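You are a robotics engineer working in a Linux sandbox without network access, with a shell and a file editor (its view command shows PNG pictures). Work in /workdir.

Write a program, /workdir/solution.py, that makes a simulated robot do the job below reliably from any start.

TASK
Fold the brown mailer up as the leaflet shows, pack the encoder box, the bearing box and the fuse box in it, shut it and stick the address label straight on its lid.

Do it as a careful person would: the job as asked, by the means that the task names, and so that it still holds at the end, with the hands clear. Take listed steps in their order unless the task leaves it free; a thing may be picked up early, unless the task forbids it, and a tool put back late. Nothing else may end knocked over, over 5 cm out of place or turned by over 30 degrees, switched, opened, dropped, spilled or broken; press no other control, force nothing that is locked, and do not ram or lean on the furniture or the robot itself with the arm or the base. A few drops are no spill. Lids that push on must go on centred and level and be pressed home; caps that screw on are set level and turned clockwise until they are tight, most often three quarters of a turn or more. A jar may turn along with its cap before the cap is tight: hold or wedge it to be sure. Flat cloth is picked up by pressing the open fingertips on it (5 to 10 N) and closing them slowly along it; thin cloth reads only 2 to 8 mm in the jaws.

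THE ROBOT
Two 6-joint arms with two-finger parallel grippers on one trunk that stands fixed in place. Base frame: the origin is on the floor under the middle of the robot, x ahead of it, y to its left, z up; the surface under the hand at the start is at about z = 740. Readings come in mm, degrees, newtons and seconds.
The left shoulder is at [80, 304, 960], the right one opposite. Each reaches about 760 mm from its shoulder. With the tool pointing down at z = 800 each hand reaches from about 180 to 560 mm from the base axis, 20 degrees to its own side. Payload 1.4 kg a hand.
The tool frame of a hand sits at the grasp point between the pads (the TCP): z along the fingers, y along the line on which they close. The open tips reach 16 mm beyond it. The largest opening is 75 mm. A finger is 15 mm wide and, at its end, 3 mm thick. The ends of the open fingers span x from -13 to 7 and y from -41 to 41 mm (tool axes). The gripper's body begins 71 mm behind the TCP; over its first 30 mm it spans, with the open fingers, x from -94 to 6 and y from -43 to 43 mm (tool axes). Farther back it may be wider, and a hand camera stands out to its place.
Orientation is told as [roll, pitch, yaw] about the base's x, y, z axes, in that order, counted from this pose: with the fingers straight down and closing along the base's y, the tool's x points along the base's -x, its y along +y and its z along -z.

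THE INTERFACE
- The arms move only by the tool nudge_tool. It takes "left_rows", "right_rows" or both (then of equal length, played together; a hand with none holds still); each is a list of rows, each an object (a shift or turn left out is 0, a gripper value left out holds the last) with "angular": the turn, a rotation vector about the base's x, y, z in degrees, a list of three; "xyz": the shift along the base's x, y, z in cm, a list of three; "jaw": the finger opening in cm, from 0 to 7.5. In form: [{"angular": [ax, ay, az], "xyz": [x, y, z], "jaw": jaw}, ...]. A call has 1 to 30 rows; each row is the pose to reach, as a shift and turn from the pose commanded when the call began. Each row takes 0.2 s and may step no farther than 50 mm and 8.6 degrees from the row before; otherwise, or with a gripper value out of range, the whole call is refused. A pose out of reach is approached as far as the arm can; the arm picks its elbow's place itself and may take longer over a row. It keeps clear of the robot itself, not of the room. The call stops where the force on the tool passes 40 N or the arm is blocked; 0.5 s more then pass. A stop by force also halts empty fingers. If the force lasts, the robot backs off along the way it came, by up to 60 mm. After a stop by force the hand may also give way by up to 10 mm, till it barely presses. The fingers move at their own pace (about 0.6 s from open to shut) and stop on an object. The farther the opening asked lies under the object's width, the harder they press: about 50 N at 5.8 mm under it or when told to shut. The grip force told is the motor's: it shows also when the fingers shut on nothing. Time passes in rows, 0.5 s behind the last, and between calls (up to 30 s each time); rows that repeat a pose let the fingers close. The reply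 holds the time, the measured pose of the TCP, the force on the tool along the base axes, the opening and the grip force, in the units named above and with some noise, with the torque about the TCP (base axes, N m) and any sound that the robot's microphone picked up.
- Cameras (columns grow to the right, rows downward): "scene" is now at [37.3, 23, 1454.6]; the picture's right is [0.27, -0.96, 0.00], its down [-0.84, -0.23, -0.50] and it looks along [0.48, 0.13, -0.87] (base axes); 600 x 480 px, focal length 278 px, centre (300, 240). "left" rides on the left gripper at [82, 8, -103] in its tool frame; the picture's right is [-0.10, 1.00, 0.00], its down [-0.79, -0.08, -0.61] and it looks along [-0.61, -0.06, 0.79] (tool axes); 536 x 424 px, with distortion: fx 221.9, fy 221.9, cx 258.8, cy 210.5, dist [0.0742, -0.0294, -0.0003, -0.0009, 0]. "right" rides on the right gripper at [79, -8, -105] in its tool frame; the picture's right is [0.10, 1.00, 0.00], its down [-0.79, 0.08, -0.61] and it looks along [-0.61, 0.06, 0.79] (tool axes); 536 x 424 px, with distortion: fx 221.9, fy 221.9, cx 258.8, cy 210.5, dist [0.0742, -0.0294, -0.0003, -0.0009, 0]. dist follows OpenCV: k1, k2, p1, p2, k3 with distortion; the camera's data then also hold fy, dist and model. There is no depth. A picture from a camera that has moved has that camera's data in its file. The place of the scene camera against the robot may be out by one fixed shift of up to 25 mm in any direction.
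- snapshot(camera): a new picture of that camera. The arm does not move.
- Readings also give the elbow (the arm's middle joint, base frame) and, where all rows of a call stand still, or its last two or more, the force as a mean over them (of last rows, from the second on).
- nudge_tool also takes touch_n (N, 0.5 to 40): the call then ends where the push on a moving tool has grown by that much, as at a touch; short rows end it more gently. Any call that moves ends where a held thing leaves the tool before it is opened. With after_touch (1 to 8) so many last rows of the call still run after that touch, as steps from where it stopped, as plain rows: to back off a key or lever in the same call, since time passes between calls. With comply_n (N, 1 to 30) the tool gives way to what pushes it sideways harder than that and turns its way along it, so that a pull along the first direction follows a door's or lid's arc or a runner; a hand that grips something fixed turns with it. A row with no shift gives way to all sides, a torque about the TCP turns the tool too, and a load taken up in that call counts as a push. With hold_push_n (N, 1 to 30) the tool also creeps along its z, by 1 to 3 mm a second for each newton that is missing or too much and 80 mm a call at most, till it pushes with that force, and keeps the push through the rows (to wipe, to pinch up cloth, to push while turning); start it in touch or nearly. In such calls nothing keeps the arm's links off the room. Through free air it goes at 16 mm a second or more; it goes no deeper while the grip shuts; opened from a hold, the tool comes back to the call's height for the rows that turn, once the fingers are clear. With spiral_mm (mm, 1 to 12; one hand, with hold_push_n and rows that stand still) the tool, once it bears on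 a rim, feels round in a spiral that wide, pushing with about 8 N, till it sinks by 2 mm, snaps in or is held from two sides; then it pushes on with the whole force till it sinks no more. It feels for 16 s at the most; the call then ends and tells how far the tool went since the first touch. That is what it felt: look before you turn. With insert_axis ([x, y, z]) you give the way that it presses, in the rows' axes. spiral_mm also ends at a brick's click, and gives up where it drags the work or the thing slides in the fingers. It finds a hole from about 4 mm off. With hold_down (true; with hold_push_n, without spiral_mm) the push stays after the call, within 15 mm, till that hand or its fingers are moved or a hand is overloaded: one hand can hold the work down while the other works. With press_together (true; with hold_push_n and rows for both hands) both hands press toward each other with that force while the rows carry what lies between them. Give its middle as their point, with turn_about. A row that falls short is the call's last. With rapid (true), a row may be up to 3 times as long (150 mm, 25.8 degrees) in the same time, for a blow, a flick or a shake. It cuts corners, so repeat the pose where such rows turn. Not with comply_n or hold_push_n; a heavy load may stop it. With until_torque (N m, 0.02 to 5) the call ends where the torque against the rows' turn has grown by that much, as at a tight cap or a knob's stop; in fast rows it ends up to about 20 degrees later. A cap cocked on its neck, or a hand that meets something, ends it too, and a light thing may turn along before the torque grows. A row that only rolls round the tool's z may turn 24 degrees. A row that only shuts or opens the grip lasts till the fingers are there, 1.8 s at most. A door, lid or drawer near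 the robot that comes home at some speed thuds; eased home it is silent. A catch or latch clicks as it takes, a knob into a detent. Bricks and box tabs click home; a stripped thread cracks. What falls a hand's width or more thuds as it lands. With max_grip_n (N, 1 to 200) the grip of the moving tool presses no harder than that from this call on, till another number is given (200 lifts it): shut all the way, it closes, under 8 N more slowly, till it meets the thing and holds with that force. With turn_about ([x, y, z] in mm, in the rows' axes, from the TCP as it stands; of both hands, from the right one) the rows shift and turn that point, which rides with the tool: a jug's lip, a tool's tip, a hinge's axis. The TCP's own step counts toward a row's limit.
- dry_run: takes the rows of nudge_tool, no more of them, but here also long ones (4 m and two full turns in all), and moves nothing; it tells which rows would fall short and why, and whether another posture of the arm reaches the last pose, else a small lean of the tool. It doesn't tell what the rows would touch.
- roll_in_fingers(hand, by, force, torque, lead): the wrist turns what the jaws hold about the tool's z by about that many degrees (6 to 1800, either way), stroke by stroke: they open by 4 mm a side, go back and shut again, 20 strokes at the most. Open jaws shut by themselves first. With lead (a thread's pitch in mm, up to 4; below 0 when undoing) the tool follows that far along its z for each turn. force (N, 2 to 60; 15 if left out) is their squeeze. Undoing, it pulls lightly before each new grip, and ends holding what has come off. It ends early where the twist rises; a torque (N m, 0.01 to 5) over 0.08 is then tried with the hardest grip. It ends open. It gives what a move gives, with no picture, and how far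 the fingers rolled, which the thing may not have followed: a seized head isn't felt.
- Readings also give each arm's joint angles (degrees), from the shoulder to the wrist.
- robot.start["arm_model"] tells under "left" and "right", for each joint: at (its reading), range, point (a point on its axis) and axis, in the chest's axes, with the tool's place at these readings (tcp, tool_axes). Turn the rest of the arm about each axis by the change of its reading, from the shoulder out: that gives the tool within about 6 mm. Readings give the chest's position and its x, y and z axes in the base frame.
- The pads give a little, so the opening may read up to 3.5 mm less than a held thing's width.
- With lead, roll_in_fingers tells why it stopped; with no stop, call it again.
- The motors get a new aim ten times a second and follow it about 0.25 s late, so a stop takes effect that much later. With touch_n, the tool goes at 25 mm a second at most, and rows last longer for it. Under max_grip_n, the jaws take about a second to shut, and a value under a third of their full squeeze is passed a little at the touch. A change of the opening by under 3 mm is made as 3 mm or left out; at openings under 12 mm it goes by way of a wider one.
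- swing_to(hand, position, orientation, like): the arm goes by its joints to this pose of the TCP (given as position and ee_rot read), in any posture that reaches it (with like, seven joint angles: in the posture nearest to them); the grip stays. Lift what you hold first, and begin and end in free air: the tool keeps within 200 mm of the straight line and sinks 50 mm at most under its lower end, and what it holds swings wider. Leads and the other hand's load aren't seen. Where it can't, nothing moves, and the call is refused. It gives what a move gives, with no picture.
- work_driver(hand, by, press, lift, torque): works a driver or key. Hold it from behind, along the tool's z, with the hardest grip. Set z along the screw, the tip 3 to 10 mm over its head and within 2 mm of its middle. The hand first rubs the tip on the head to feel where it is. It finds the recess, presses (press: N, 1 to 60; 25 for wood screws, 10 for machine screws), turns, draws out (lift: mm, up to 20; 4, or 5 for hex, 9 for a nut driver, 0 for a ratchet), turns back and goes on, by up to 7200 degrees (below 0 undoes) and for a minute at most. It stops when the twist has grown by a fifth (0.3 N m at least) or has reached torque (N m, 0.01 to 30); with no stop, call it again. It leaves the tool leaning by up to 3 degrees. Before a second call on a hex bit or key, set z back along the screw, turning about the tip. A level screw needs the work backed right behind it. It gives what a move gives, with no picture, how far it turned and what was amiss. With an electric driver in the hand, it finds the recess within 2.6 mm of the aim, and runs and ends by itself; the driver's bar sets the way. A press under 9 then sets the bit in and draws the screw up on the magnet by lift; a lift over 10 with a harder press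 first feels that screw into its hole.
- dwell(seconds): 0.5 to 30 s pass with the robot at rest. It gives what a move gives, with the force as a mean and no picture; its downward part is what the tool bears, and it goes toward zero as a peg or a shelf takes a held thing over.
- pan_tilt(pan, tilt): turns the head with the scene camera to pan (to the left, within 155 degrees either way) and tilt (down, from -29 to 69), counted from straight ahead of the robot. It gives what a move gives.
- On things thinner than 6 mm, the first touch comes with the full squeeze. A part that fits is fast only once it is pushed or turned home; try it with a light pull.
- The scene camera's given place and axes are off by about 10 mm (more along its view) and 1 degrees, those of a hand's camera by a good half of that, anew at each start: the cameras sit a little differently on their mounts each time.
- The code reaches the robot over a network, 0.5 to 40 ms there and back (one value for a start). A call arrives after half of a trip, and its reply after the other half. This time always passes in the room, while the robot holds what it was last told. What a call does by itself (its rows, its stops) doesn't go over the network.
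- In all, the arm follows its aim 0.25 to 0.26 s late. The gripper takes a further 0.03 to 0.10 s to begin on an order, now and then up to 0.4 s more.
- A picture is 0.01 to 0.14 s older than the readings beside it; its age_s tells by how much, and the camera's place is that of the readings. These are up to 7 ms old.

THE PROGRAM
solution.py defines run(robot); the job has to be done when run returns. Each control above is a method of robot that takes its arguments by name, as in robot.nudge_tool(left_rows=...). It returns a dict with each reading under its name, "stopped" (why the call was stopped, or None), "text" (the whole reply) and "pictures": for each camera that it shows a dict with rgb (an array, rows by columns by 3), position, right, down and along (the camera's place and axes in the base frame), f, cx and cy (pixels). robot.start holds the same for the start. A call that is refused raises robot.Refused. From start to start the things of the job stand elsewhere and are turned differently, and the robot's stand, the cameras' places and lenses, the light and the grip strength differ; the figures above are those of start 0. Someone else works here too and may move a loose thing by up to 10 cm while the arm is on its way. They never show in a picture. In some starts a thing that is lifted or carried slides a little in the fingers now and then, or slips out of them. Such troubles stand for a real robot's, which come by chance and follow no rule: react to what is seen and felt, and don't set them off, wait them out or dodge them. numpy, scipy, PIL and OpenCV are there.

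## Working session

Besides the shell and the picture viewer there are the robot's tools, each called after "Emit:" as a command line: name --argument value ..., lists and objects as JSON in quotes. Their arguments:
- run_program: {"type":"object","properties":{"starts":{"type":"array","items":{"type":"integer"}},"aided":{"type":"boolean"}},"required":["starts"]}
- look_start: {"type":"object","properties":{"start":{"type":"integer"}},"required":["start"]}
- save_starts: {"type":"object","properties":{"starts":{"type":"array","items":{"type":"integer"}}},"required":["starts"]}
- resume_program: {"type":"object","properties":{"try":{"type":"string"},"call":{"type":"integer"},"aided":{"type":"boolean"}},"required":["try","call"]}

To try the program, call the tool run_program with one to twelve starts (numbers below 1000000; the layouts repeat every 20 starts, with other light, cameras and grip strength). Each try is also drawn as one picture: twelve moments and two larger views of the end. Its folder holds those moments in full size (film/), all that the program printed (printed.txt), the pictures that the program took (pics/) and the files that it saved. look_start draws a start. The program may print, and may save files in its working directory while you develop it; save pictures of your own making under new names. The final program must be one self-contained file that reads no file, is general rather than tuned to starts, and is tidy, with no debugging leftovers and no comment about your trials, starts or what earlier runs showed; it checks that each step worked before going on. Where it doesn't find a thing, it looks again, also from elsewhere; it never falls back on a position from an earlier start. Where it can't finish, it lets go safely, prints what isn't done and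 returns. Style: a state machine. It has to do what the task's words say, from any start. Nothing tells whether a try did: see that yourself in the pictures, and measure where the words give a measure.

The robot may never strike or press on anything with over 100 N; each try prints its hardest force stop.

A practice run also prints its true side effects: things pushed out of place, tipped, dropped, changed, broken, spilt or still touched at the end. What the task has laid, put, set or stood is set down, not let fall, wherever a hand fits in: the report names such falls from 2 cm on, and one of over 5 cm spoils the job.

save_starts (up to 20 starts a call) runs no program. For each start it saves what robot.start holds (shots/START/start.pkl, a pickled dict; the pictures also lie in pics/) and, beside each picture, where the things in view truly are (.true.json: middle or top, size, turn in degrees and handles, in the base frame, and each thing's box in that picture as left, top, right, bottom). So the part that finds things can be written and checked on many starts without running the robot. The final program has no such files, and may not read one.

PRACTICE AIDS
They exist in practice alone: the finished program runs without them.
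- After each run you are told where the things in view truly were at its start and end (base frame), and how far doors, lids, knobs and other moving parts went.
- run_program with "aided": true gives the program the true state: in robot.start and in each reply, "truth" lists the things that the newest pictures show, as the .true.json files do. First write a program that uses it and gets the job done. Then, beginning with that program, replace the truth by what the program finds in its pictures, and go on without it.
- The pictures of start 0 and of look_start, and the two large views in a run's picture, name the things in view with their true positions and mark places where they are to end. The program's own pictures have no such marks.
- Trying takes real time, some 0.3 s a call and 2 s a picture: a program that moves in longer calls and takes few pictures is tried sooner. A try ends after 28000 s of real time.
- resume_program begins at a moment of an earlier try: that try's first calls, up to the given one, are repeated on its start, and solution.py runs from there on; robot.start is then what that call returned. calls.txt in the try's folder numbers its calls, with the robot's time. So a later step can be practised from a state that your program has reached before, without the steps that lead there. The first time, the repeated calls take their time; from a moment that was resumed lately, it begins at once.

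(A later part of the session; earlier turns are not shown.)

```bash
cd /workdir; cat src/h_plan.py
```

```text
# ------------------------------------------------------ where to look from

SIGHT = unit([-0.3, 0, 0.95])       # in tool axes, the middle of what a hand's camera sees beyond the fingers
TILTS = np.mgrid[-40:41:8, -40:41:8, -30:31:30].reshape(3, -1).T
HAND = np.vstack(hand_parts(60))


def vantage(rig, arm, target, axes, distance):
    """The free pose nearest to the given tool axes and distance from which a hand's camera sees a point."""
    tries = [(tilt, far) for tilt in TILTS for far in (-30, 0, 40, 80, 130, 190)]
    tilts, fars = map(np.array, zip(*tries))
    R = Rotation.from_rotvec(tilts, degrees=True).as_matrix() @ axes
    places = target - R @ SIGHT * (distance + fars[:, None]) - R @ arm.mount.p
    cloud = lambda points: places[:, None] + np.einsum("nij,kj->nki", R, points)
    lack = (np.maximum(5 - arm.margin(Pose(places, R)), 0) + np.maximum(15 - trunk_gap(cloud(BULK)), 0)
            + np.maximum(35 - rig.table.clearance(cloud(HAND)).min(1), 0) + np.maximum(TABLE + 75 - places[:, 2], 0))
    cost = 50 * lack + np.linalg.norm(tilts * [1, 1, 0.5], axis=1) + np.abs(fars) / 4
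    obstacles, rooms = rig.obstacles(arm), {}
    for i in np.argsort(cost)[:600]:
        rooms[i] = (hand_gap(Pose(places[i], R[i]), 75, obstacles[:, :3]) - obstacles[:, 3]).min() - 10 * lack[i]
        if rooms[i] + 10 * lack[i] > 35:
            break
    best = max(rooms, key=lambda i: min(rooms[i], 35))
    return Pose(places[best], R[best])


def parked(arm):
    return Pose([255, -520 * arm.link.sign, 950], facing(35 * arm.link.sign, 0))


# ------------------------------------------------ where to put the mailer

GRID_STEP = np.array([15, 15, 10])
PLACES = np.mgrid[215:591:15, -210:271:15, -180:180:10].astype(float)
PLACES_SHAPE, PLACES = PLACES.shape[1:], PLACES.reshape(3, -1).T
HOPELESS, REGRIP = 8000.0, 300.0        # costs are reckoned in millimetres of way


def yielded(step):
    """Roughly the pose that has to be commanded for a step's push."""
    twist = np.cross(step.pose.R @ WRIST_TO_TCP / 1000, step.push) / STIFFNESS[-1]
    return step.pose.nudged(np.r_[2 * step.push + np.cross(twist, step.pose.R @ WRIST_TO_TCP), np.degrees(twist)])


def thinned(poses, mm, deg):
    kept = []
    for pose in poses:
        if not any(np.linalg.norm(pose.p - k.p) < mm and np.trace(pose.R.T @ k.R) > 1 + 2 * cosd(deg) for k in kept):
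            kept.append(pose)
    return kept


class Sketch:
    """Stands in for the rig and only notes the steps that some work takes."""

    class Hand:
        def __init__(self, side):
            self.side, self.steps, self.width = side, [], 0.0

    def __init__(self, work, mailer):
        self.left, self.right = self.Hand("left"), self.Hand("right")
        self.first, self.clicks, self.attempt = None, 0, 0
        work(self, mailer)

    go, other = Rig.go, Rig.other

    def reach(self, arm, pose, jaw=None, settle=0):
        self.first = self.first or (arm.side, pose, jaw)
        self.play({arm: [Step(pose, jaw)]})

    def play(self, paths, settle=0, **options):
        for arm, steps in paths.items():
            for step in steps:
                arm.width = arm.width if step.jaw is None else step.jaw
                arm.steps.append(step)
            arm.pose = arm.goal = steps[-1].pose

    def wait(self, seconds):
        pass

    def expect(self, arm, *what):
        pass

    expect_at = expect


def placed(places, points):
    """Points of the mailer's frame for each of many places (x, y, yaw)."""
    c, s = cosd(places[:, 2:]), sind(places[:, 2:])
    x, y, z = np.asarray(points, float).T
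    return np.stack([places[:, :1] + c * x - s * y, places[:, 1:2] + s * x + c * y, z + 0 * c], -1)


def least(measure, places, points):
    """For each place of the mailer, the least that a measure gives over some points of its frame."""
    parts = np.array_split(places, 1 + len(places) * len(points) // 100000)
    return np.concatenate([measure(placed(part, points)).min(1) for part in parts])


def at_origin(mailer):
    return Mailer((0, 0, 0), mailer.angles)


def shortfall(value, wanted):
    """Nought where a value is as wanted, one where it is zero, and more below that."""
    return np.maximum(1 - value / wanted, 0) ** 2


def reach_left(arm, poses, places):
    """For each place of the mailer, the degrees that the arm has to spare over some poses in its frame."""
    spare = np.full(len(places), 30.0)
    turns = Rotation.from_euler("z", places[:, 2:], degrees=True).as_matrix()
    for pose in poses:
        live = np.nonzero(spare > 0)[0]
        margin = arm.margin(Pose(placed(places[live], [pose.p])[:, 0], turns[live] @ pose.R))
        spare[live] = np.min([spare[live], margin, 2 + trunk_gap(placed(places[live], pose(BULK))) / 2.5], 0)
    return spare


def shape_cost(table, mailer, places):
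    """How badly the mailer suits each place: by coming near other things, the robot or the table's edge."""
    outline = at_origin(mailer).locate(CORNERS, CORNER_PANEL)
    off_stand = lambda points: np.minimum(np.maximum(points[..., 0] - 150, TABLE + 50 - points[..., 2]), points[..., 0] - 50)
    room = least(lambda points: np.minimum(table.clearance(points), off_stand(points)), places, outline)
    support = least(table.support, places, [outline.mean(0), np.zeros(3)])
    return 1500 * (shortfall(room, 30) + shortfall(support - 30, 45))


def work_cost(rig, work, mailer, places):
    """How badly each place suits some work: for the arms' reach, the hands' room and the table's support."""
    sketch, cost = Sketch(work, at_origin(mailer)), np.zeros(len(places))
    for arm, steps in ((rig.left, sketch.left.steps), (rig.right, sketch.right.steps)):
        if steps:
            spare = reach_left(arm, thinned([yielded(step) for step in steps] + [step.pose for step in steps], 14, 6), places)
            cost += np.where(spare > 0, 1500 * shortfall(spare, 7), HOPELESS)
            live = places[cost < HOPELESS]
            cloud = np.vstack([pose(HAND) for pose in thinned([step.pose for step in steps], 30, 15)])
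            room = least(rig.table.clearance, live, cloud)
            pressed = [step.pose(TIP) for step in steps if step.push[2] < -2 and step.pose(TIP)[2] < TABLE + 10] + [np.zeros(3)]
            support = least(rig.table.support, live, pressed[::3] + pressed[-1:])
            cost[cost < HOPELESS] += 1500 * (shortfall(room, 20) + shortfall(support, 25))
    return cost


# ---------------------------------------------------- getting it there

class Drag:
    """Slides the flat blank under the closed fingers of both hands."""

    SPOTS = np.mgrid[-230:231:20, -110:271:20, 0:1].reshape(3, -1).T.astype(float)
    FORCE = 7.0

    def __init__(self, rig):
        self.rig = rig

    def works(self, places):
        return np.ones(len(places), bool)

    def spots(self, mailer):
        """Points well inside the panels that lie flat, and clear of those that don't."""
        flat = np.nonzero(mailer.axes[:, 2, 2] > cosd(4))[0]
        depth = cv2.distanceTransform(np.isin(PANEL_MAP, flat).astype(np.uint8), cv2.DIST_L2, 5) / 2
        spots = self.SPOTS[depth[tuple(((self.SPOTS[:, 1::-1] + 300) * 2).astype(int).T)] > 15]
        standing = at_origin(mailer).skin()
        standing = standing[standing[:, 2] > TABLE + 40]
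        return spots[cdist(spots[:, :2], standing[:, :2]).min(1, initial=999) > 70] + Z * (TABLE + CARD)

    def tools(self, arm, tips):
        """The tool's poses over some points: as upright as the reach allows, for a leaning finger digs in when pushed."""
        out = (tips - arm.link.root) * [1, 1, 0]
        back = np.interp(np.linalg.norm(out, axis=-1, keepdims=True), (430, 520, 620), (0, 13, 36))
        R = Rotation.from_rotvec((np.cross(unit(out), Z) * back).reshape(-1, 3), degrees=True).as_matrix()
        R = R.reshape(*tips.shape, 3) @ turn(X * 10 * arm.link.sign) @ FINGERS_DOWN
        return Pose(tips - R @ TIP, R)

    def choose(self, mailer, places):
        """For each hand the spot that suits a way best, or None."""
        spots, table, merits = self.spots(mailer), self.rig.table, []
        tracks = placed(places, spots)
        for arm in self.rig.arms.values():
            tools = self.tools(arm, tracks)
            cloud = lambda points: tools.p[..., None, :] + np.einsum("...ij,kj->...ki", tools.R, points)
            spare = [table.support(tracks) / 3 - 4, trunk_gap(cloud(BULK)) / 3, table.clearance(cloud(HAND)).min(-1) / 3 - 2]
            spare += [arm.margin(Pose(tools.p + Z * up, tools.R)) - 2 for up in (-15, 60)]
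            merits.append(np.min(spare, (0, 1)).clip(None, 10))
        dx, dy = np.moveaxis(tracks[:, :, None, :2] - tracks[:, None, :, :2], -1, 0)
        apart = np.maximum(dy - 120, np.minimum(np.abs(dx) - 215, dy + 20)).min(0)
        merit = np.minimum(np.minimum(merits[0][:, None], merits[1]), apart / 8) + np.minimum(apart, 160) / 1000
        pair = np.unravel_index(merit.argmax(), merit.shape)
        if merit[pair] > 1:
            return dict(zip(self.rig.arms.values(), spots[list(pair)]))

    def stroke(self, arm, track):
        """Steps along a piece of track, at the height at which the fingers feel the card."""
        felt = Z * (arm.pose.p[2] - track[0].p[2] - 1)
        return [Step(b.shifted(felt), push=self.FORCE * (0.55 * (b.p - a.p) / (np.linalg.norm(b.p - a.p) + 1) - Z))
                for a, b in zip(track, track[1:])]

    def slide(self, mailer, places):
        """Goes as much of the way as one setting of the fingers allows; returns the place reached, or None."""
        places = places[:1 + np.nonzero(np.abs(places[:, 2] - places[0, 2]) <= 62)[0].max()]
        while not (spots := self.choose(mailer, places)):
            if len(places) <= 2:
                return None
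            places = places[:max(2, len(places) * 3 // 4)]
        rig, down = self.rig, -Z * self.FORCE
        tracks = {arm: [self.tools(arm, tip) for tip in placed(places, [spot])[:, 0]] for arm, spot in spots.items()}
        for arm, track in tracks.items():
            rig.reach(arm, track[0].shifted(35 * Z), 0)
        rig.play({arm: line(arm.goal, track[0].shifted(12 * Z)) + line(track[0].shifted(12 * Z), track[0], mm=6)
                  + [Step(track[0], push=down)] for arm, track in tracks.items()}, 1)
        for first in range(0, len(places) - 1, 5):
            rig.play({arm: self.stroke(arm, track[first:first + 6]) for arm, track in tracks.items()})
        rig.play({arm: [Step(arm.pose, push=down)] * 2 + [Step(arm.pose)] + line(arm.pose, arm.pose.shifted(Z * 60))
                  for arm in tracks})
        return places[-1]


class WallGrip:
    """Slides the mailer by an upright wall."""

    def __init__(self, rig, arm, pose):
        self.rig, self.arm, self.pose, self.entry = rig, arm, pose, pose.shifted(50 * Z)

    def works(self, places):
        pose = self.pose.shifted(Z * (TABLE + CARD))
        good = reach_left(self.arm, [pose.shifted(-10 * Z), self.entry.shifted(Z * (TABLE + CARD))], places) > 5
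        good[good] = least(self.rig.table.clearance, places[good], pose(HAND)) > 15
        return good

    def take(self, mailer):
        take_wall(self.rig, self.arm, mailer.pose * self.pose)

    def leave(self, mailer):
        leave_wall(self.rig, self.arm)

    def slide(self, mailer, places):
        self.take(mailer)
        self.rig.play({self.arm: [Step(Mailer(place).pose * self.pose, push=-2 * Z) for place in places[1:]]}, 1)
        self.rig.expect(self.arm, 0.3, 14)
        self.leave(Mailer(places[-1], mailer.angles))
        return places[-1]


class FrontPinch(WallGrip):
    """Slides the mailer by its leaning front wall, which stands upright meanwhile."""

    def __init__(self, rig, arm, camera_side):
        self.rig, self.arm, self.camera_side = rig, arm, camera_side
        bench, down = self.bench(Mailer((0, 0, 0))), -Z * (TABLE + CARD)
        self.pose, self.entry = bench.hand(ray(90) * 33, 0).shifted(down), bench.hand(ray(50) * 38, 10).shifted(down + 60 * Z)

    def bench(self, mailer):
        bench = Bench(self.rig, mailer, (-30, -HALF_DEPTH), -Y, self.camera_side * X)
        bench.arm = self.arm
        return bench

    def take(self, mailer):
        bench, angle = self.bench(mailer), mailer[FRONT]
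        at = lambda angle, lean, width: bench.step(ray(angle) * 38, lean, jaw=width)
        bench.enter(at(angle, 10, 60), drop=60, jaw=60)
        bench.play([at(*row) for row in blend([(angle, 10, 60), (80, 10, 8), (80, 10, 0)], 4)], 2)
        bench.play([Step(at(a, 90 - a, 0).pose.shifted(-5 * Z), push=-3 * Z) for a in (83, 87, 90)])

    def leave(self, mailer):
        bench = self.bench(mailer)
        rows = blend([(90, 0, 0), (90, 0, 15), (80, 25, 15), (50, 70, 15)], 3)      # the wall's spring sets the mailer back
        bench.play([bench.step(ray(a) * 33 - (short, 0), 0, jaw=width) for a, width, short in rows])
        bench.rise(70)


def grips_for(rig, mailer):
    """The ways in which the hands can move the mailer in its present shape."""
    locked = [s for s in (-1, 1) if mailer.locked(s)]
    both = [(arm, s) for arm in rig.arms.values() for s in (-1, 1)]
    if mailer["lid"] > 70:
        return []
    if len(locked) == 2 and mailer[FRONT] > 70:
        return [WallGrip(rig, arm, front_grip(s)) for arm, s in both]
    if locked:
        return [WallGrip(rig, arm, wall_grip(side, s)) for arm, s in both for side in locked]
    return [FrontPinch(rig, arm, s) for arm, s in both] if mailer[FRONT] > 32 else [Drag(rig)]


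@functools.cache
def neighbours():
    """The pairs of neighbouring PLACES and the way between them."""
    index, pairs = np.arange(len(PLACES), dtype=np.int32).reshape(PLACES_SHAPE), []
    for offset in np.array(list(np.ndindex(3, 3, 3))[:13]) - 1:
        a, b = index.ravel(), np.roll(index, offset, (0, 1, 2)).ravel()
        near = (np.abs(PLACES[a, :2] - PLACES[b, :2]) <= GRID_STEP[:2]).all(1)
        pairs.append((a[near], b[near], np.full(near.sum(), np.linalg.norm(offset * [15, 15, 25]))))
    return [np.concatenate(column) for column in zip(*pairs)]


def way_to(rig, mailer, goal_cost):
    """The cheapest way to a good place: its whole cost, the first grip and the places along which that leads."""
    grips, count, edges = grips_for(rig, mailer), len(PLACES), []
    if not grips:
        return np.inf, None, None
    a, b, length = neighbours()
    risk = shape_cost(rig.table, mailer, PLACES)
    for layer, grip in enumerate(grips, 1):
        good = grip.works(PLACES)
        both, nodes = good[a] & good[b], np.nonzero(good)[0].astype(np.int32)
        edges.append((a[both] + layer * count, b[both] + layer * count, (length * (1 + (risk[a] + risk[b]) / 300))[both]))
        edges.append((nodes, nodes + layer * count, np.full(len(nodes), REGRIP / 2)))
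    rows, columns, weights = map(np.concatenate, zip(*edges))
    off = PLACES - mailer.place
    start = np.linalg.norm(np.c_[off[:, :2], wrap(off[:, 2])] / GRID_STEP, axis=1).argmin()
    graph = coo_matrix((weights, (rows, columns)), shape=(count * (len(grips) + 1),) * 2)
    far, before, _ = dijkstra(graph, False, start + count * np.arange(1, len(grips) + 1), True, min_only=True)
    total = far[:count] + goal_cost + risk + REGRIP / 2
    if np.isinf(total.min()):
        return np.inf, None, None
    path = [total.argmin()]
    while before[path[0]] >= 0:
        path.insert(0, before[path[0]])
    held = np.array(path[:[node < count for node in path].index(True)])
    places = np.vstack([mailer.place, PLACES[held[len(held) > 1:] % count]])
    places[:, 2] = np.unwrap(places[:, 2], period=360)
    for _ in range(3):
        places[1:-1] = (places[:-2] + 2 * places[1:-1] + places[2:]) / 4
    return total.min(), grips[held[0] // count - 1], np.vstack([places[0], blend(places, 2)])
```

```bash
cd /workdir; cat src/f_work.py
```

```text
# ------------------------------------------------------- working on the card

TIP = np.array([1.0, 0, 16])        # the middle of the fingers' ends
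OUTER, INNER = 1, -1
CRACKED, EAR_TURNED = 7, 38         # the least angles at which a cracked flap and a folded ear rest
CREASE = 0.6                        # N mm with which each millimetre of a crease resists


def ray(angle):
    """The direction of a flap that is bent by this angle, as (inward, up)."""
    return np.array([-cosd(angle), sind(angle)])


def blend(keys, rows):
    """Rows of numbers that lead evenly from each key to the next."""
    keys = np.array(keys, float)
    return [a + (b - a) * (i + 1) / rows for a, b in zip(keys, keys[1:]) for i in range(rows)]


class Bench:
    """One hand's work across a crease of the mailer, told as (inward, up) from a point on the crease.

    The fingers close in that plane. The hand is the one whose camera then faces the robot."""

    def __init__(self, rig, mailer, hinge, out, camera_side, tilt=0.0):
        self.rig, self.origin, self.tilt = rig, mailer.pose([*hinge, -CARD / 2]), tilt
        self.axes = np.array([-mailer.pose.R @ out, Z])
        self.camera_side = mailer.pose.R @ camera_side
        self.arm, self.other = (rig.left, rig.right)[::1 if np.cross(out, camera_side)[2] > 0 else -1]

    def hand(self, at, lean, width=0.0, pad=OUTER):
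        """The tool's pose with one pad's end at a point and the hand's top leaning outward."""
        R = tool_axes(np.array([sind(lean), -cosd(lean)]) @ self.axes, self.camera_side) @ turn(-Y * self.tilt)
        middle = np.asarray(at) + pad * width / 2 * np.array([cosd(lean), sind(lean)])
        return Pose(self.origin + middle @ self.axes - R @ TIP, R)

    def pad(self, pad):
        """Where one pad's end is now."""
        pose = self.arm.pose
        across = self.axes @ pose.R[:, 1]
        return self.axes @ (pose(TIP) - self.origin) - pad * self.arm.width / 2 * across * np.sign(across[0])

    def step(self, at, lean, width=0.0, pad=OUTER, jaw=None, push=(0, 0)):
        return Step(self.hand(at, lean, width, pad), jaw, np.asarray(push, float) @ self.axes)

    def play(self, steps, settle=1, **options):
        return self.rig.play({self.arm: steps}, settle, **options)

    def enter(self, step, drop=30, jaw=0):
        above = step.pose.shifted(Z * drop)
        self.rig.reach(self.arm, above, jaw)
        self.play(line(above, step.pose, mm=12))

    def lead(self, keys, rows=3):
        """Moves the inner pad from key to key; the keys are (inward, up, lean, opening)."""
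        for pair in zip(keys, keys[1:]):
            self.play([self.step((inward, up), lean, width, INNER, width) for inward, up, lean, width in blend(pair, rows)])

    def rise(self, height=40):
        self.play(line(self.arm.goal, self.arm.goal.shifted(Z * height), mm=20), 0)

    def hold(self, inward, lean, aside=0.0, force=18):
        """The other hand presses the card down with its closed fingers, leaning away."""
        pose = self.hand((inward, CARD / 2), -lean).shifted(self.camera_side * aside)
        press(self.rig, self.other, pose(TIP), pose.R, force)

    def let_go(self):
        let_go(self.rig, self.other)

    def crack(self, length, width, tilt=42, force=22):
        """Breaks a flat crease: one pad takes the flap's edge, the other presses inside the crease, the hand tips inward."""
        table = -CARD / 2
        outer = lambda gap, lean=7, up=0, **how: self.step((-length - gap, table + up), lean, width, **how)
        self.enter(outer(8, up=12), jaw=width)
        self.play(line(self.arm.goal, outer(8).pose, mm=5) + [outer(8, push=(0, -3))]
                  + [outer(gap, push=(2.5, -2.5)) for gap in (4, 0, -3, -4)])
        gap = -length - self.pad(OUTER)[0]
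        self.play([outer(gap, lean, push=(0, -force * k)) for lean, k in ((5, 0.15), (3, 0.2), (2.3, 0.35), (2.3, 0.5))])
        at = np.array([self.pad(INNER)[0], CARD / 2])
        inner = lambda lean, width, k, jaw=None, off=(0, 0): self.step(at + off, lean, width, INNER, jaw, (0, -force * k))
        self.play([inner(2.3, width, 0.7, width - 4), inner(1.3, width - 1, 1), inner(0.3, width - 1, 1),
                   inner(-0.7, width - 2, 1, width - 11)], 2, max_grip_n=8)
        at[0], held = self.pad(INNER)[0], self.arm.width
        self.play([inner(-lean, held, 1) for lean in np.linspace(3, tilt, round(tilt / 3.5))])
        loose = min(self.arm.width + 3.5, 75)
        self.play([inner(-tilt, self.arm.width, 0.35)], 0)
        self.play([inner(-tilt, loose, 0.2, loose), inner(-tilt, loose, 0, off=(0, 2)), inner(-tilt, loose, 0, off=(-2, 6))]
                  + [inner(-tilt + 4 * i, loose, 0, off=(-2 - 2 * i, 6 + 13 * i)) for i in (1, 2, 3)], 0, max_grip_n=200)

    def behind(self, angle, radius, lean, push=0.0, base=(0, 0)):
        """The closed fingers' ends on the back of a flap."""
        at = base + ray(angle) * radius - ray(angle + 90) * (CARD / 2 + 3)
        return self.step(np.maximum(at, [-999, 2.5]), lean, jaw=0, push=ray(angle + 90) * push)

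    def sweep(self, keys, crease, rows=5):
        """Turns a cracked flap with the closed fingers; the keys are (angle, radius, lean)."""
        self.enter(self.behind(*keys[0]))
        rows = np.array([keys[0]] + blend(keys, rows))
        self.play([self.behind(*row, 1.2 * CREASE * crease / row[1] * (row[0] > last[0])) for last, row in zip(rows, rows[1:])])


def bench_for(rig, mailer, flap):
    """The bench at a flap's crease, the flap's length and the opening that spans it."""
    kind, s = flap if isinstance(flap, tuple) else (flap, 1)
    hinge, out, camera_side, length, width = {
        "inner": ((s * INNER_HINGE, -24), s * X, s * Y, 71.3, 74),
        "tuck": ((-15, TUCK_HINGE), Y, -X, 65.9, 70),
        "wall": ((-30, s * HALF_DEPTH), s * Y, -X, 72.5, 75)}[kind]
    return Bench(rig, mailer, hinge, out, camera_side), length, width


def crack(rig, mailer, flap):
    bench, length, width = bench_for(rig, mailer, flap)
    bench.arm = rig.left
    bench.crack(length, width, 27 if "inner" in flap else 42)


def raise_back(rig, mailer):
    """Gets under the cracked tuck flap and lifts the lid by it, which bends the back wall's crease."""
    bench = Bench(rig, mailer, (-15, HALF_DEPTH), Y, -X)
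    bench.hold(74, 42)
    bench.sweep([(0, 245, 40), (0, 204, 40), (20, 209, 40), (50, 209, 42), (80, 185, 42), (105, 130, 40), (131, 105, 36)], 170)
    bench.play([bench.behind(*row) for row in blend([(131, 105, 36), (90, 130, 42), (58, 190, 42), (48, 240, 42)], 3)], 0)
    bench.let_go()


def raise_front(rig, mailer, top=116):
    bench = bench_for(rig, mailer, ("wall", -1))[0]
    bench.hold(48, 18)
    bench.sweep([(0, 90, 40), (0, 60, 40), (45, 58, 42), (85, 56, 42), (top, 56, 36)], 170)
    bench.play([bench.behind(*row) for row in blend([(top, 56, 36), (80, 58, 42), (45, 66, 42), (35, 90, 42)], 3)], 0)
    bench.rise()
    bench.let_go()


def side_bench(rig, mailer, s, aside=0.0):
    return Bench(rig, mailer, (s * HALF_LENGTH, aside), s * X, s * Y)


def ear_path(mailer, s, e, rise, radius):
    """The steps that bring the closed fingers behind an ear, turn it inward and take them away again.

    The wall rises by so many degrees under the push. At the back the hand ducks under the lid's wing."""
    ear, wall = ("ear", s, e), ("wall", e)
    outward, behind_wall = mailer.pose.R @ (s * X), mailer.pose.R @ (e * Y)

    def behind(angle, gap=0.0, load=1.0):
        lean = 41 + np.interp(angle, (10, 55), (0, 9)) * (e > 0)
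        R = tool_axes(-sind(lean) * outward - cosd(lean) * Z, Z)
        risen = load * rise * np.interp(angle, (0, 15, 65, 112), (0, 1, 1, 0.25))
        frame = mailer.bent({wall: mailer[wall] + risen, ear: angle}).frame(ear)
        normal = frame.R[:, 2]
        gap += CARD + np.abs(normal @ R[:, :2]) @ [8, 3]
        at = frame([s * (EAR_HINGE + radius), e * (HALF_DEPTH + 38), -gap])
        return Step(Pose(at - R @ TIP, R), 0, 2 * load * min(angle / 15, 1) * normal)

    start = behind(0).pose.shifted(24 * behind_wall + 2 * outward)
    beside = start.shifted(40 * outward + 25 * Z)
    off = behind(50, 6, 0.3).pose
    return ([Step(beside)] + line(beside, start, mm=15),
            line(start, behind(0).pose, mm=10) + [behind(angle) for angle in (4, 8, 12, 16, 20, *np.linspace(25, 110, 13))],
            [behind(angle, load=0.5) for angle in (95, 78, 60)] + line(off, off.shifted(45 * outward + 25 * Z), mm=18))


def fold_ear(rig, mailer, s, e):
    """Pokes an ear of the leaning front or back wall inward from behind, again if the fingers slid in to its crease.

    The wall gives way until it meets the other hand's finger or, later, until its other ear meets the finished side."""
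    rise = np.clip((76 if s < 0 else 55) - mailer["wall", e], 3, 24) * (1, 0.5)[rig.attempt % 2]
    for farther in (0, 2, 4):
        entry, push, back = ear_path(mailer, s, e, rise, (30, 30, 27)[rig.attempt % 3] + farther)
        rig.reach(rig.left, entry[0].pose, 0)
        rig.play({rig.left: entry[1:]}, 1)
        for part in (push[:8], push[8:14]):
            rig.play({rig.left: part})
        rig.play({rig.left: push[14:]}, 1)
        lag = np.linalg.norm(rig.left.pose.p - push[-1].pose.p)
        rig.play({rig.left: back})
        if lag < 11:
            break


def curl_side(bench):
    """Lifts a side by its cracked inner wall, then pushes it over just behind its top, which breaks that crease too.

    The finger slides toward the top only while the side is slack: under load it would fold the inner wall alone."""
    def behind(outer, top, inner, radius, width=0.0, force=0.0):
        angle = outer + top + inner
        normal = ray(angle + 90)
        at = WALL * ray(outer) + 7 * ray(outer + top) + radius * ray(angle) - normal * (1.5 + 3 * abs(sind(angle + 43)))
        return bench.step(np.maximum(at, [-999, 1.5]), 43, width, INNER, width, normal * force)

    lift = [(0, 0, 0, 88, 0, 0), (0, 0, 0, 60, 0, 0), (15, 4, 15, 58, 0, 0.4), (42, 6, 19, 58, 0, 0.5), (74, 8, 22, 59, 0, 0.6)]
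    deeper = [lift[-1], (44, 0, 10, 55, 0, 0), (46, 0, 10, 19, 0, 0)]
    over = [deeper[-1], (66, 3, 13, 19, 20, 0.3), (87, 5, 17, 20, 46, 0.5), (99, 9, 22, 22, 48, 0.5)]
    bench.enter(behind(*lift[0]))
    for keys in (lift, deeper, over):
        bench.play([behind(*row) for row in blend(keys, 4)])
    bench.lead([(24, 92, 43, 48), (39, 78, 35, 54), (36, 62, 20, 48)])


def regain_side(bench, outer):
    """Takes a side that is already curled over between the open fingers."""
    def behind(angle, radius, lean, width):
        return bench.step(ray(angle) * radius - ray(angle + 90) * 4, lean, width, jaw=width)

    keys = [(outer - 4, 55, 43, 75), (75, 52, 35, 66)]
    start = behind(*keys[0]).pose
    bench.rig.reach(bench.arm, start.shifted(-45 * start.R[:, 2]), 75)
    bench.play(line(bench.arm.goal, start, mm=12) + [behind(*row) for row in blend(keys, 6)])
    bench.lead([(*bench.pad(INNER), 35, 66), (36, 62, 20, 48)], 5)


def seat_tab(bench):
    """Pinches the doubled wall near its foot until its tab stands over the slot, and strokes it down till it clicks."""
    on = lambda up, width, push=0, inward=-1.5: bench.step((inward, up), 0, width, jaw=width, push=(0, -push))
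    bench.lead([(36, 62, 20, 48), (37, 45, 8, 46), (41, 26, 0, 47), (43, 11, 0, 48)])
    for _ in range(3):
        bench.play([on(11, width, 0, inward) for width, inward in blend([(48, -5), (16, -1.5)], 7)] + [on(15, 16), on(19, 16)])
        if bench.arm.width < 19:
            break
        bench.play([on(up, 48, 0, -5) for up in (19, 19, 19, 15, 11, 11)])
    clicks = bench.rig.clicks
    for width in (9, 10, 8, 9, 7, 9):
        clicked = bench.rig.clicks > clicks
        bench.play([on(up, width, push) for up, push in ((19, 1), (16, 2), (13, 3), (9, 4), (6, 5))], 2)
        bench.play([on(up, 16) for up in (10, 14, 19)])
        if clicked:
            break
    bench.play([on(up, 30) for up in (19, 30, 50, 70, 100)], 0)


def wall_grip(s, camera_side):
    """The tool's pose, in the mailer's frame, with the fingers on either side of a locked side wall."""
    R = tool_axes(-Z, camera_side * Y)
    return Pose([s * (HALF_LENGTH - 3), 0, 45] - R @ TIP, R)


def take_wall(rig, arm, pose, push=0.0):
    rig.reach(arm, pose.shifted(45 * Z), 40)
    rig.play({arm: line(arm.goal, pose, mm=14) + [Step(pose, 20), Step(pose, 14)]})
    rig.play({arm: [Step(pose, 0)]}, 2, max_grip_n=25)
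    rig.expect(arm, 0.5, 14)
    if push:
        rig.play({arm: [Step(arm.pose, push=-Z * push)]}, 1)


def leave_wall(rig, arm):
    pose = arm.pose
    rig.play({arm: [Step(pose)] + [Step(pose, 34)] * 2 + line(pose, pose.shifted(45 * Z), mm=18)}, max_grip_n=200)


@contextlib.contextmanager
def holding_for_side(rig, mailer, s, astride=False):
    """The right hand holds the mailer while the left works on a side: by the finished side or, before that, by the floor.

    Set astride the floor, the open fingers also keep the front and back walls from rising too far."""
    if s > 0:
        take_wall(rig, rig.right, mailer.pose * wall_grip(-s, 1), 8)
    elif astride:
        press(rig, rig.right, mailer.pose([50, 0, 0]), leaning(mailer, 0, 25, X), 18, 70, 75)
    else:
        side_bench(rig, mailer, s).hold(158, 25, aside=33)
    yield
    if s > 0:
        leave_wall(rig, rig.right)
    else:
        let_go(rig, rig.right, 70 if astride else 30)


def prepare_side(rig, mailer, s):
    """Turns a side's ears in and cracks the crease of its inner wall, as far as that is still to do."""
    with holding_for_side(rig, mailer, s, True):
        for e in (-1, 1):
            if mailer["ear", s, e] < EAR_TURNED:
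                fold_ear(rig, mailer, s, e)
        if mailer["inner", s] < CRACKED:
            crack(rig, mailer, ("inner", s))


def roll_side(rig, mailer, s):
    bench = side_bench(rig, mailer, s, 5 * s)
    with holding_for_side(rig, mailer, s):
        if mailer["top", s] + mailer["inner", s] > 70:
            regain_side(bench, mailer["outer", s])
        else:
            curl_side(bench)
        seat_tab(bench)


def leaning(mailer, back, right=0.0, camera_side=-X):
    """Tool axes with the hand's top leaning toward the mailer's back and its right."""
    return mailer.pose.R @ tool_axes(-np.array([np.tan(np.radians(right)), np.tan(np.radians(back)), 1]), camera_side)


def touch(frame, point, R, face=-1, gap=0.0, push=0.0):
    """The step that brings the closed fingers' ends onto a panel's outer (-1) or inner (1) face."""
    gap += CARD / 2 + np.abs(frame.R[:, 2] @ R[:, :2]) @ [8, 3]
    return Step(Pose(frame([*point, face * gap - CARD / 2]) - R @ TIP, R), 0, -face * push * frame.R[:, 2])


def press(rig, arm, point, R, force, drop=25, jaw=0):
    """Sets the fingers down on a point and keeps them pressed there."""
    pose = Pose(point - R @ TIP, R)
    rig.reach(arm, pose.shifted(Z * drop), jaw)
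    steps = line(arm.goal, pose.shifted(Z * 12), mm=20) + line(pose.shifted(Z * 12), pose.shifted(-3 * Z), mm=8)
    rig.play({arm: steps + [Step(steps[-1].pose, push=-Z * force * k) for k in (0.5, 1)]}, 1)


def let_go(rig, arm, height=30):
    pose = arm.pose
    rig.play({arm: [Step(pose)] + line(pose, pose.shifted(Z * height), mm=20)})


def set_walls(rig, mailer):
    """Pushes the back and front walls upright against each other, until the ears snap under the side walls' tops."""
    def on(e, angle, push=0.0, gap=0.0, radius=55):
        frame = mailer.bent({("wall", e): angle}).frame(("wall", e))
        return touch(frame, (-30, e * (HALF_DEPTH + radius)), leaning(mailer, e * 44), gap=gap, push=push)

    left, right = rig.left, rig.right
    press(rig, right, mailer.pose([-30, 18, 0]), leaning(mailer, -36), 18)
    start = on(1, mailer["wall", 1]).pose
    rig.reach(left, start.shifted(mailer.pose.R @ [0, 70, 0]), 0)
    rig.go(left, start, mm=15)
    rig.play({left: [on(1, a, 3) for a in np.linspace(mailer["wall", 1], 78, 5)] + [on(1, 85, push) for push in (3, 5, 7, 8)]}, 2)
    rig.play({left: [on(1, 90, 1), on(1, 90)]}, 1)
    let_go(rig, right, 30)
    rig.reach(right, on(-1, mailer["wall", -1] - 10, radius=95).pose, 0)
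    rig.go(right, on(-1, mailer["wall", -1] - 5).pose, mm=12)
    rig.play({right: [on(-1, a, 2) for a in np.linspace(mailer["wall", -1], 78, 6)]}, 1)
    rig.play({arm: [on(e, angle, push) for push in (3, 5, 7, 8)] for arm, e, angle in ((left, 1, 90), (right, -1, 85))}, 2)
    rig.play({arm: [on(e, 90, gap=gap) for gap in (0, 12, 30, 50)] for arm, e in ((left, 1), (right, -1))})


def front_grip(s, lean=18.0):
    """The tool's pose, in the mailer's frame, with the fingers on either side of the upright front wall near one end."""
    R = tool_axes([-s * sind(lean), 0, -cosd(lean)], s * X)
    return Pose([s * 30, -HALF_DEPTH, 50] - R @ TIP, R)


def fold_wing(rig, mailer, s):
    """Folds a wing of the upright lid right over, so that it springs back no farther than square."""
    arm = rig.right if s > 0 else rig.left

    def behind(angle, give, radius, back, out, gap, push):
        frame = mailer.bent({"lid": mailer["lid"] + give, ("wing", s): angle}).frame(("wing", s))
        return touch(frame, (s * (WING_HINGE + radius), LID_HINGE + 48), leaning(mailer, back, s * out, -s * X), gap=gap, push=push)

    over = [(0, 0, 48, 6, 40, 20, 0), (0, 0, 48, 6, 40, 0, 0), (25, 8, 49, 4, 42, 0, 1.8), (65, 5, 49, 0, 44, 0, 1.8),
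            (105, -2, 48, -8, 47, 0, 1.3), (145, -6, 45, -21, 50, 0, 1.2), (176, -14, 42, -28, 50, 0, 1.7)]
    back = [(140, -4, 46, -15, 49, 0, 0), (80, 0, 48, 0, 45, 8, 0)]
    start = behind(*over[0]).pose
    take_wall(rig, rig.other(arm), mailer.pose * front_grip(-s), 2)
    rig.reach(arm, start.shifted(-30 * start.R[:, 2]), 0)
    rig.go(arm, start, mm=15)
    rig.play({arm: [behind(*row) for row in blend(over, 4)]}, 6)
    rig.play({arm: [behind(*row) for row in blend(over[-1:] + back, 4)]})
    rig.go(arm, arm.goal.shifted(-35 * arm.goal.R[:, 2]))
    leave_wall(rig, rig.other(arm))


def open_lid(rig, mailer, most=-80):
    """Hooks the tuck flap from the side and bends the lid back."""
    def hook(angle, gap=0.0, push=0.0):
        frame = mailer.bent({"lid": angle, "tuck": mailer["tuck"] + max(angle - mailer["lid"], -25) / 5}).frame("tuck")
        R = leaning(mailer, np.interp(angle, (-60, 0), (0, -12)), np.interp(angle, (-60, 0), (-25, -42)))
        return touch(frame, (-40, TUCK_HINGE + 32), R, 1, gap, push)

    start = hook(mailer["lid"], 20).pose
    take_wall(rig, rig.right, mailer.pose * front_grip(1), 2)
    rig.reach(rig.left, start.shifted(-50 * start.R[:, 2]), 0)
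    rig.play({rig.left: line(rig.left.goal, start, mm=15) + [hook(a, push=1) for a in np.linspace(mailer["lid"], most, 14)]}, 1)
    rig.play({rig.left: [hook(a) for a in np.linspace(most, -30, 6)]})
    rig.go(rig.left, rig.left.goal.shifted(40 * Z))
    leave_wall(rig, rig.right)


def bend_tuck(rig, mailer, lid=-108, most=122):
    """Takes the tuck flap by its edge and leads it down behind the box, which bends both its crease and the lid's."""
    def on(lid, tuck, width, beyond=0.0):
        frame = mailer.bent({"lid": lid, "tuck": tuck}).frame("tuck")
        R = frame.R @ tool_axes([sind(35), -cosd(35), 0], -X)
        return Step(Pose(frame([0, TUCK_HINGE + 40, -CARD / 2]) - R @ (TIP + Z * beyond), R), width)

    start = mailer["lid"], mailer["tuck"]
    take_wall(rig, rig.right, mailer.pose * front_grip(1), 2)
    rig.reach(rig.left, on(*start, 50, 45).pose, 50)
    rig.play({rig.left: line(rig.left.goal, on(*start, 50).pose, mm=15) + [on(*start, 14)] * 2})
    rig.play({rig.left: [on(*start, 0)]}, 2, max_grip_n=20)
    rig.play({rig.left: [on(*row, 0) for row in blend([start, (lid, most)], 14)]}, 1)
    rig.wait(10)
    rest = 0.6 * (lid + 15), 0.6 * (most - 15)
    rig.play({rig.left: [on(*row, 0) for row in blend([(lid, most), rest], 8)]})
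    rig.play({rig.left: [on(*rest, 40)] * 2 + line(on(*rest, 40).pose, on(*rest, 40, 45).pose, mm=20)}, max_grip_n=200)
    leave_wall(rig, rig.right)


def ease_wing(rig, mailer, s, to=91):
    """Pushes a wing that stands too far in back out; from that side it hardly springs."""
    def on(angle, gap=0.0, push=0.0):
        frame = mailer.bent({("wing", s): angle}).frame(("wing", s))
        return touch(frame, (s * (WING_HINGE + 48), LID_HINGE + 50), leaning(mailer, -10, 15 * s), 1, gap, push)

    arm, angle = rig.left, mailer["wing", s]
    rig.reach(arm, on(angle, 15).pose.shifted(40 * Z), 0)
    rig.go(arm, on(angle, 15).pose, mm=15)
    rig.play({arm: [on(angle, 5)] + [on(a, push=0.6) for a in np.linspace(angle, to, 4)]}, 2)
    rig.play({arm: [on(angle, 8)] + line(on(angle, 8).pose, on(angle, 8).pose.shifted(40 * Z))})


def shut(rig, mailer):
    """Closes the lid with the fingers astride it and the tuck flap, which they keep bent till it is behind the front wall."""
    bench = Bench(rig, mailer, (0, HALF_DEPTH), Y, -X, 28)
    ridge = lambda lid: np.array([0, WALL]) + (TUCK_HINGE - LID_HINGE) * ray(90 + lid)
    on_lid = lambda lid: ridge(lid) - 36 * ray(90 + lid) + CARD / 2 * ray(lid)

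    def astride(lid, tuck, push=0.0, alone=1, gap=0.0):
        on_tuck = ridge(lid) + 40 * ray(90 + lid + tuck) + (CARD / 2 + gap) * ray(lid + tuck)
        span = on_tuck - on_lid(lid)
        lean = min(np.degrees(np.arctan2(span[1], span[0])), np.interp(lid, (-60, -10), (20, 36)))
        width = min(np.linalg.norm(span) + 25 * alone, 70)
        return bench.step(on_tuck, lean, width, INNER, width, push * ray(180 + lid + tuck * alone))

    def atop(lid, push, lean, width):
        return bench.step(on_lid(lid), lean, width, OUTER, width, push * ray(180 + lid))

    start = mailer["lid"], mailer["tuck"], 0, 1
    rig.reach(bench.arm, astride(*start, 20).pose, astride(*start).jaw)
    bench.play([astride(*start, 20), astride(*start, 10)])
    over = [start, (-35, 74, 1.5, 1), (-20, 90, 2.5, 1), (-12, 108, 3, 1), (-8, 120, 3.5, 1), (-4, 124, 0.3, 0),
            (15, 124, 0, 0), (36, 124, 0, 0), (48, 124, 0.3, 0), (60, 122, 0.5, 0)]
    for keys in zip(over, over[1:]):
        bench.play([astride(*row) for row in blend(keys, 4)])
    home = [(60, 0.5, -26, 42), (63, 2, -20, 50), (67, 2.5, -10, 62), (74, 2.5, 0, 74), (84, 3, 0, 74), (90, 4, 0, 74)]
    for keys in zip(home, home[1:]):
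        bench.play([atop(*row) for row in blend(keys, 3)])
    bench.play([atop(90, 8, 0, 74)], 2)
    bench.rise(60)


# ------------------------------------------------- the boxes and the label

STACK = np.array([0.0, 3, 0])                   # where the boxes go in the mailer
LID_TOP, LABEL_AT = WALL - 1, (20.0, -2.0)


def box_grip(lean, height):
    """The tool's pose, in a box's frame, across its width with the hand's top leaning toward the camera's side."""
    R = tool_axes([sind(lean), 0, -cosd(lean)], -X)
    return Pose(Z * height - R @ TIP, R)


def take_box(rig, box, pose):
    arm, width = rig.left, box.size[1]
    rig.go(arm, pose.shifted(24 * Z), settle=1, mm=10, jaw=75)
    rig.go(arm, pose, settle=1, mm=4)
    rig.play({arm: [Step(pose, width + 6)] * 2})
    rig.play({arm: [Step(pose, 0)]}, 3, max_grip_n=15)
    rig.expect(arm, width - 6, width + 3)
    arm.load = pose.inv()(box.pose(np.mgrid[-1:1:5j, -1:1:3j, 0:2:2j].reshape(3, -1).T * box.size / 2))
    rig.go(arm, pose.shifted(40 * Z), mm=15)


def pull_box(rig, box):
    """Slides a box that no grip reaches a little way toward the middle of the left hand's range."""
    arm, way = rig.left, unit([440 - box.place[0], 280 - box.place[1], 0])
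    heading = np.degrees(np.arctan2(*(box.pose.p - arm.link.root)[1::-1]))
    poses = [Pose(box.pose([along, 0, box.size[2]]), facing(heading + aside, tilt)) * Pose(-TIP)
             for along in (-15, 0, 15) for aside in (-40, 0, 40) for tilt in (-25, 0, 25, 40)]
    pose = max(poses, key=arm.spare)
    press(rig, arm, pose(TIP), pose.R, 5)
    rig.play({arm: line(arm.goal, arm.goal.shifted(55 * way), mm=10, push=3 * way - 5 * Z)}, 1)
    let_go(rig, arm)


def topple_box(rig, box):
    """Lays a box that stands on its side flat again by a push high on the face that bears its sticker."""
    arm = rig.left
    heading = np.degrees(np.arctan2(*(box.pose.p - arm.link.root)[1::-1]))
    at = lambda off, R: Pose(box.pose([0, off, 0.8 * box.size[2]]), R) * Pose(-TIP)
    R = max((facing(heading + aside, tilt) for aside in (-40, 0, 40) for tilt in (0, 12, -12, 25)),
            key=lambda R: min(arm.spare(at(40, R)), arm.spare(at(-20, R)), 6))
    rig.reach(arm, at(40, R).shifted(35 * Z), 0)
    rig.play({arm: line(arm.goal, at(40, R), mm=12) + line(at(40, R), at(-20, R), mm=5)}, 1)
    let_go(rig, arm, 50)


def leave_box(rig, pose, width, room, height):
    """Lowers the box that the left hand holds to a pose, opens by so much room and rises."""
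    arm = rig.left
    rig.expect(arm, width - 6, width + 3)
    rig.play({arm: line(arm.goal, pose.shifted(Z * 20), mm=15) + line(pose.shifted(Z * 20), pose, mm=5)}, 2)
    rig.expect_at(arm, pose, 16)
    arm.load = np.zeros((0, 3))
    rig.play({arm: [Step(pose, min(width + room, 75))] * 2 + line(pose, pose.shifted(Z * height), mm=12)}, max_grip_n=200)


def pack(rig, mailer, grip, width, level):
    """Takes the held box over the left wall and sets it on the stack; at the floor the walls keep the hand a little short."""
    pose = mailer.pose * Pose(STACK + Z * (level - 1 if level else 8)) * grip
    above = mailer.pose * Pose(STACK + Z * 100) * grip
    beside = above.shifted(mailer.pose.R @ [-190, -20, 5])
    rig.reach(rig.left, beside.shifted(-65 * Z))
    rig.play({rig.left: line(rig.left.goal, beside, mm=30) + line(beside, above, mm=30)}, 1)
    leave_box(rig, pose, width, 5, above.p[2] - pose.p[2])
    rig.go(rig.left, beside)


def label_grip(tilt, camera_side):
    """The tool's pose, in the label's frame, with the fingers on either face of its free end."""
    R = tool_axes([0, sind(tilt), -cosd(tilt)], camera_side * X)
    return Pose([0, -21, 1] - R @ TIP, R)


def feel_level(rig, arm, point, R):
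    """The height at which the closed fingers meet a level face near a point."""
    pose = Pose(point - R @ TIP, R)
    rig.reach(arm, pose.shifted(40 * Z), 0)
    rig.go(arm, pose.shifted(16 * Z), settle=1, mm=8)
    lag = lambda: arm.pose.p[2] - arm.goal.p[2]
    free = lag()
    while lag() < free + 5:
        if arm.goal.p[2] < pose.p[2] - 24:
            raise Trouble("the fingers feel nothing")
        rig.go(arm, arm.goal.shifted(-4 * Z), settle=1)
    level = arm.pose(TIP)[2] - np.abs(R[2, :2]) @ [8, 3]
    let_go(rig, arm)
    return level


def held_label(camera_side):
    """Where the label should be, in the axes of the tool that holds it; its weight bends it a little."""
    R = label_grip(48, camera_side).R.T @ turn(-X * 45)
    return Pose(TIP + R @ [0, 21, 0], R)


def take_label(rig, label, camera_side):
    arm, pose = rig.right, label.pose * label_grip(40, camera_side)
    rig.reach(arm, pose.shifted(-40 * pose.R[:, 2]), 44)
    rig.go(arm, pose, mm=10, settle=1)
    rig.play({arm: [Step(pose, width) for width in (24, 12, 0)]}, 3)
    arm.load = held_label(camera_side)(Block(LABEL, (0, 0, 0), 0).corners)
    rig.go(arm, pose.shifted(label.pose.R @ [0, -20, 60]), mm=8, settle=1)


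def over_lid(mailer, camera_side, v=-4, up=65, width=0.0):
    """The tool's pose with the lower finger's end over the label's place on the lid."""
    R = mailer.pose.R @ label_grip(48, camera_side).R
    tips = [LABEL_AT[0], LABEL_AT[1] + v + cosd(48) * width / 2, LID_TOP + up + sind(48) * width / 2]
    return Pose(mailer.pose(tips) - R @ TIP, R)


def lay_label(rig, mailer, camera_side, mend=Pose()):
    """Sets the label's far end on the lid and lays it down; the left hand holds it there while the right one slips off.

    The mending pose, in the tool's axes, makes up for how the label really sits in the fingers."""
    arm, at = rig.right, lambda *where: over_lid(mailer, camera_side, *where) * mend
    rig.reach(arm, at(), settle=1)
    for angle in (45, 40, 34, 26, 16, 6):
        rig.go(arm, at(36 - 57 * cosd(angle), 57 * sind(angle)), settle=1, mm=4)
    arm.load = np.zeros((0, 3))
    press(rig, rig.left, mailer.pose([LABEL_AT[0], LABEL_AT[1] + 17, LID_TOP]), leaning(mailer, 18, -25), 5)
    rig.play({arm: [Step(at(-21, 6, width), width) for width in (5, 10, 14)]}, 2)
    rig.go(arm, at(-66, 6, 14), mm=4)
    rig.go(arm, arm.goal.shifted(Z * 40))
    let_go(rig, rig.left)


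def smooth_label(rig, mailer, middle=LABEL_AT):
    """Presses the label on, spot by spot."""
    R = leaning(mailer, 25, -10)
    spots = [(0, 0), (0, -22), (-17, -25), (17, -25), (17, 0), (-17, 0), (-17, 25), (0, 25), (17, 25)]
    poses = [Pose(mailer.pose([*np.add(middle, spot), LID_TOP + 3]) - R @ TIP, R) for spot in spots]
    rig.reach(rig.left, poses[0].shifted(30 * Z), 0)
    for pose in poses:
        at = lambda up, push=0.0: Step(pose.shifted(Z * up), push=-Z * push)
        rig.play({rig.left: [at(14), at(14), at(8), at(3), at(-1)]})
        rig.play({rig.left: [at(-1, 1.5), at(-1, 3), at(-1, 4.5), at(-1, 4.5), at(-1, 2), at(3), at(14)]})
    rig.go(rig.left, poses[-1].shifted(40 * Z))
```

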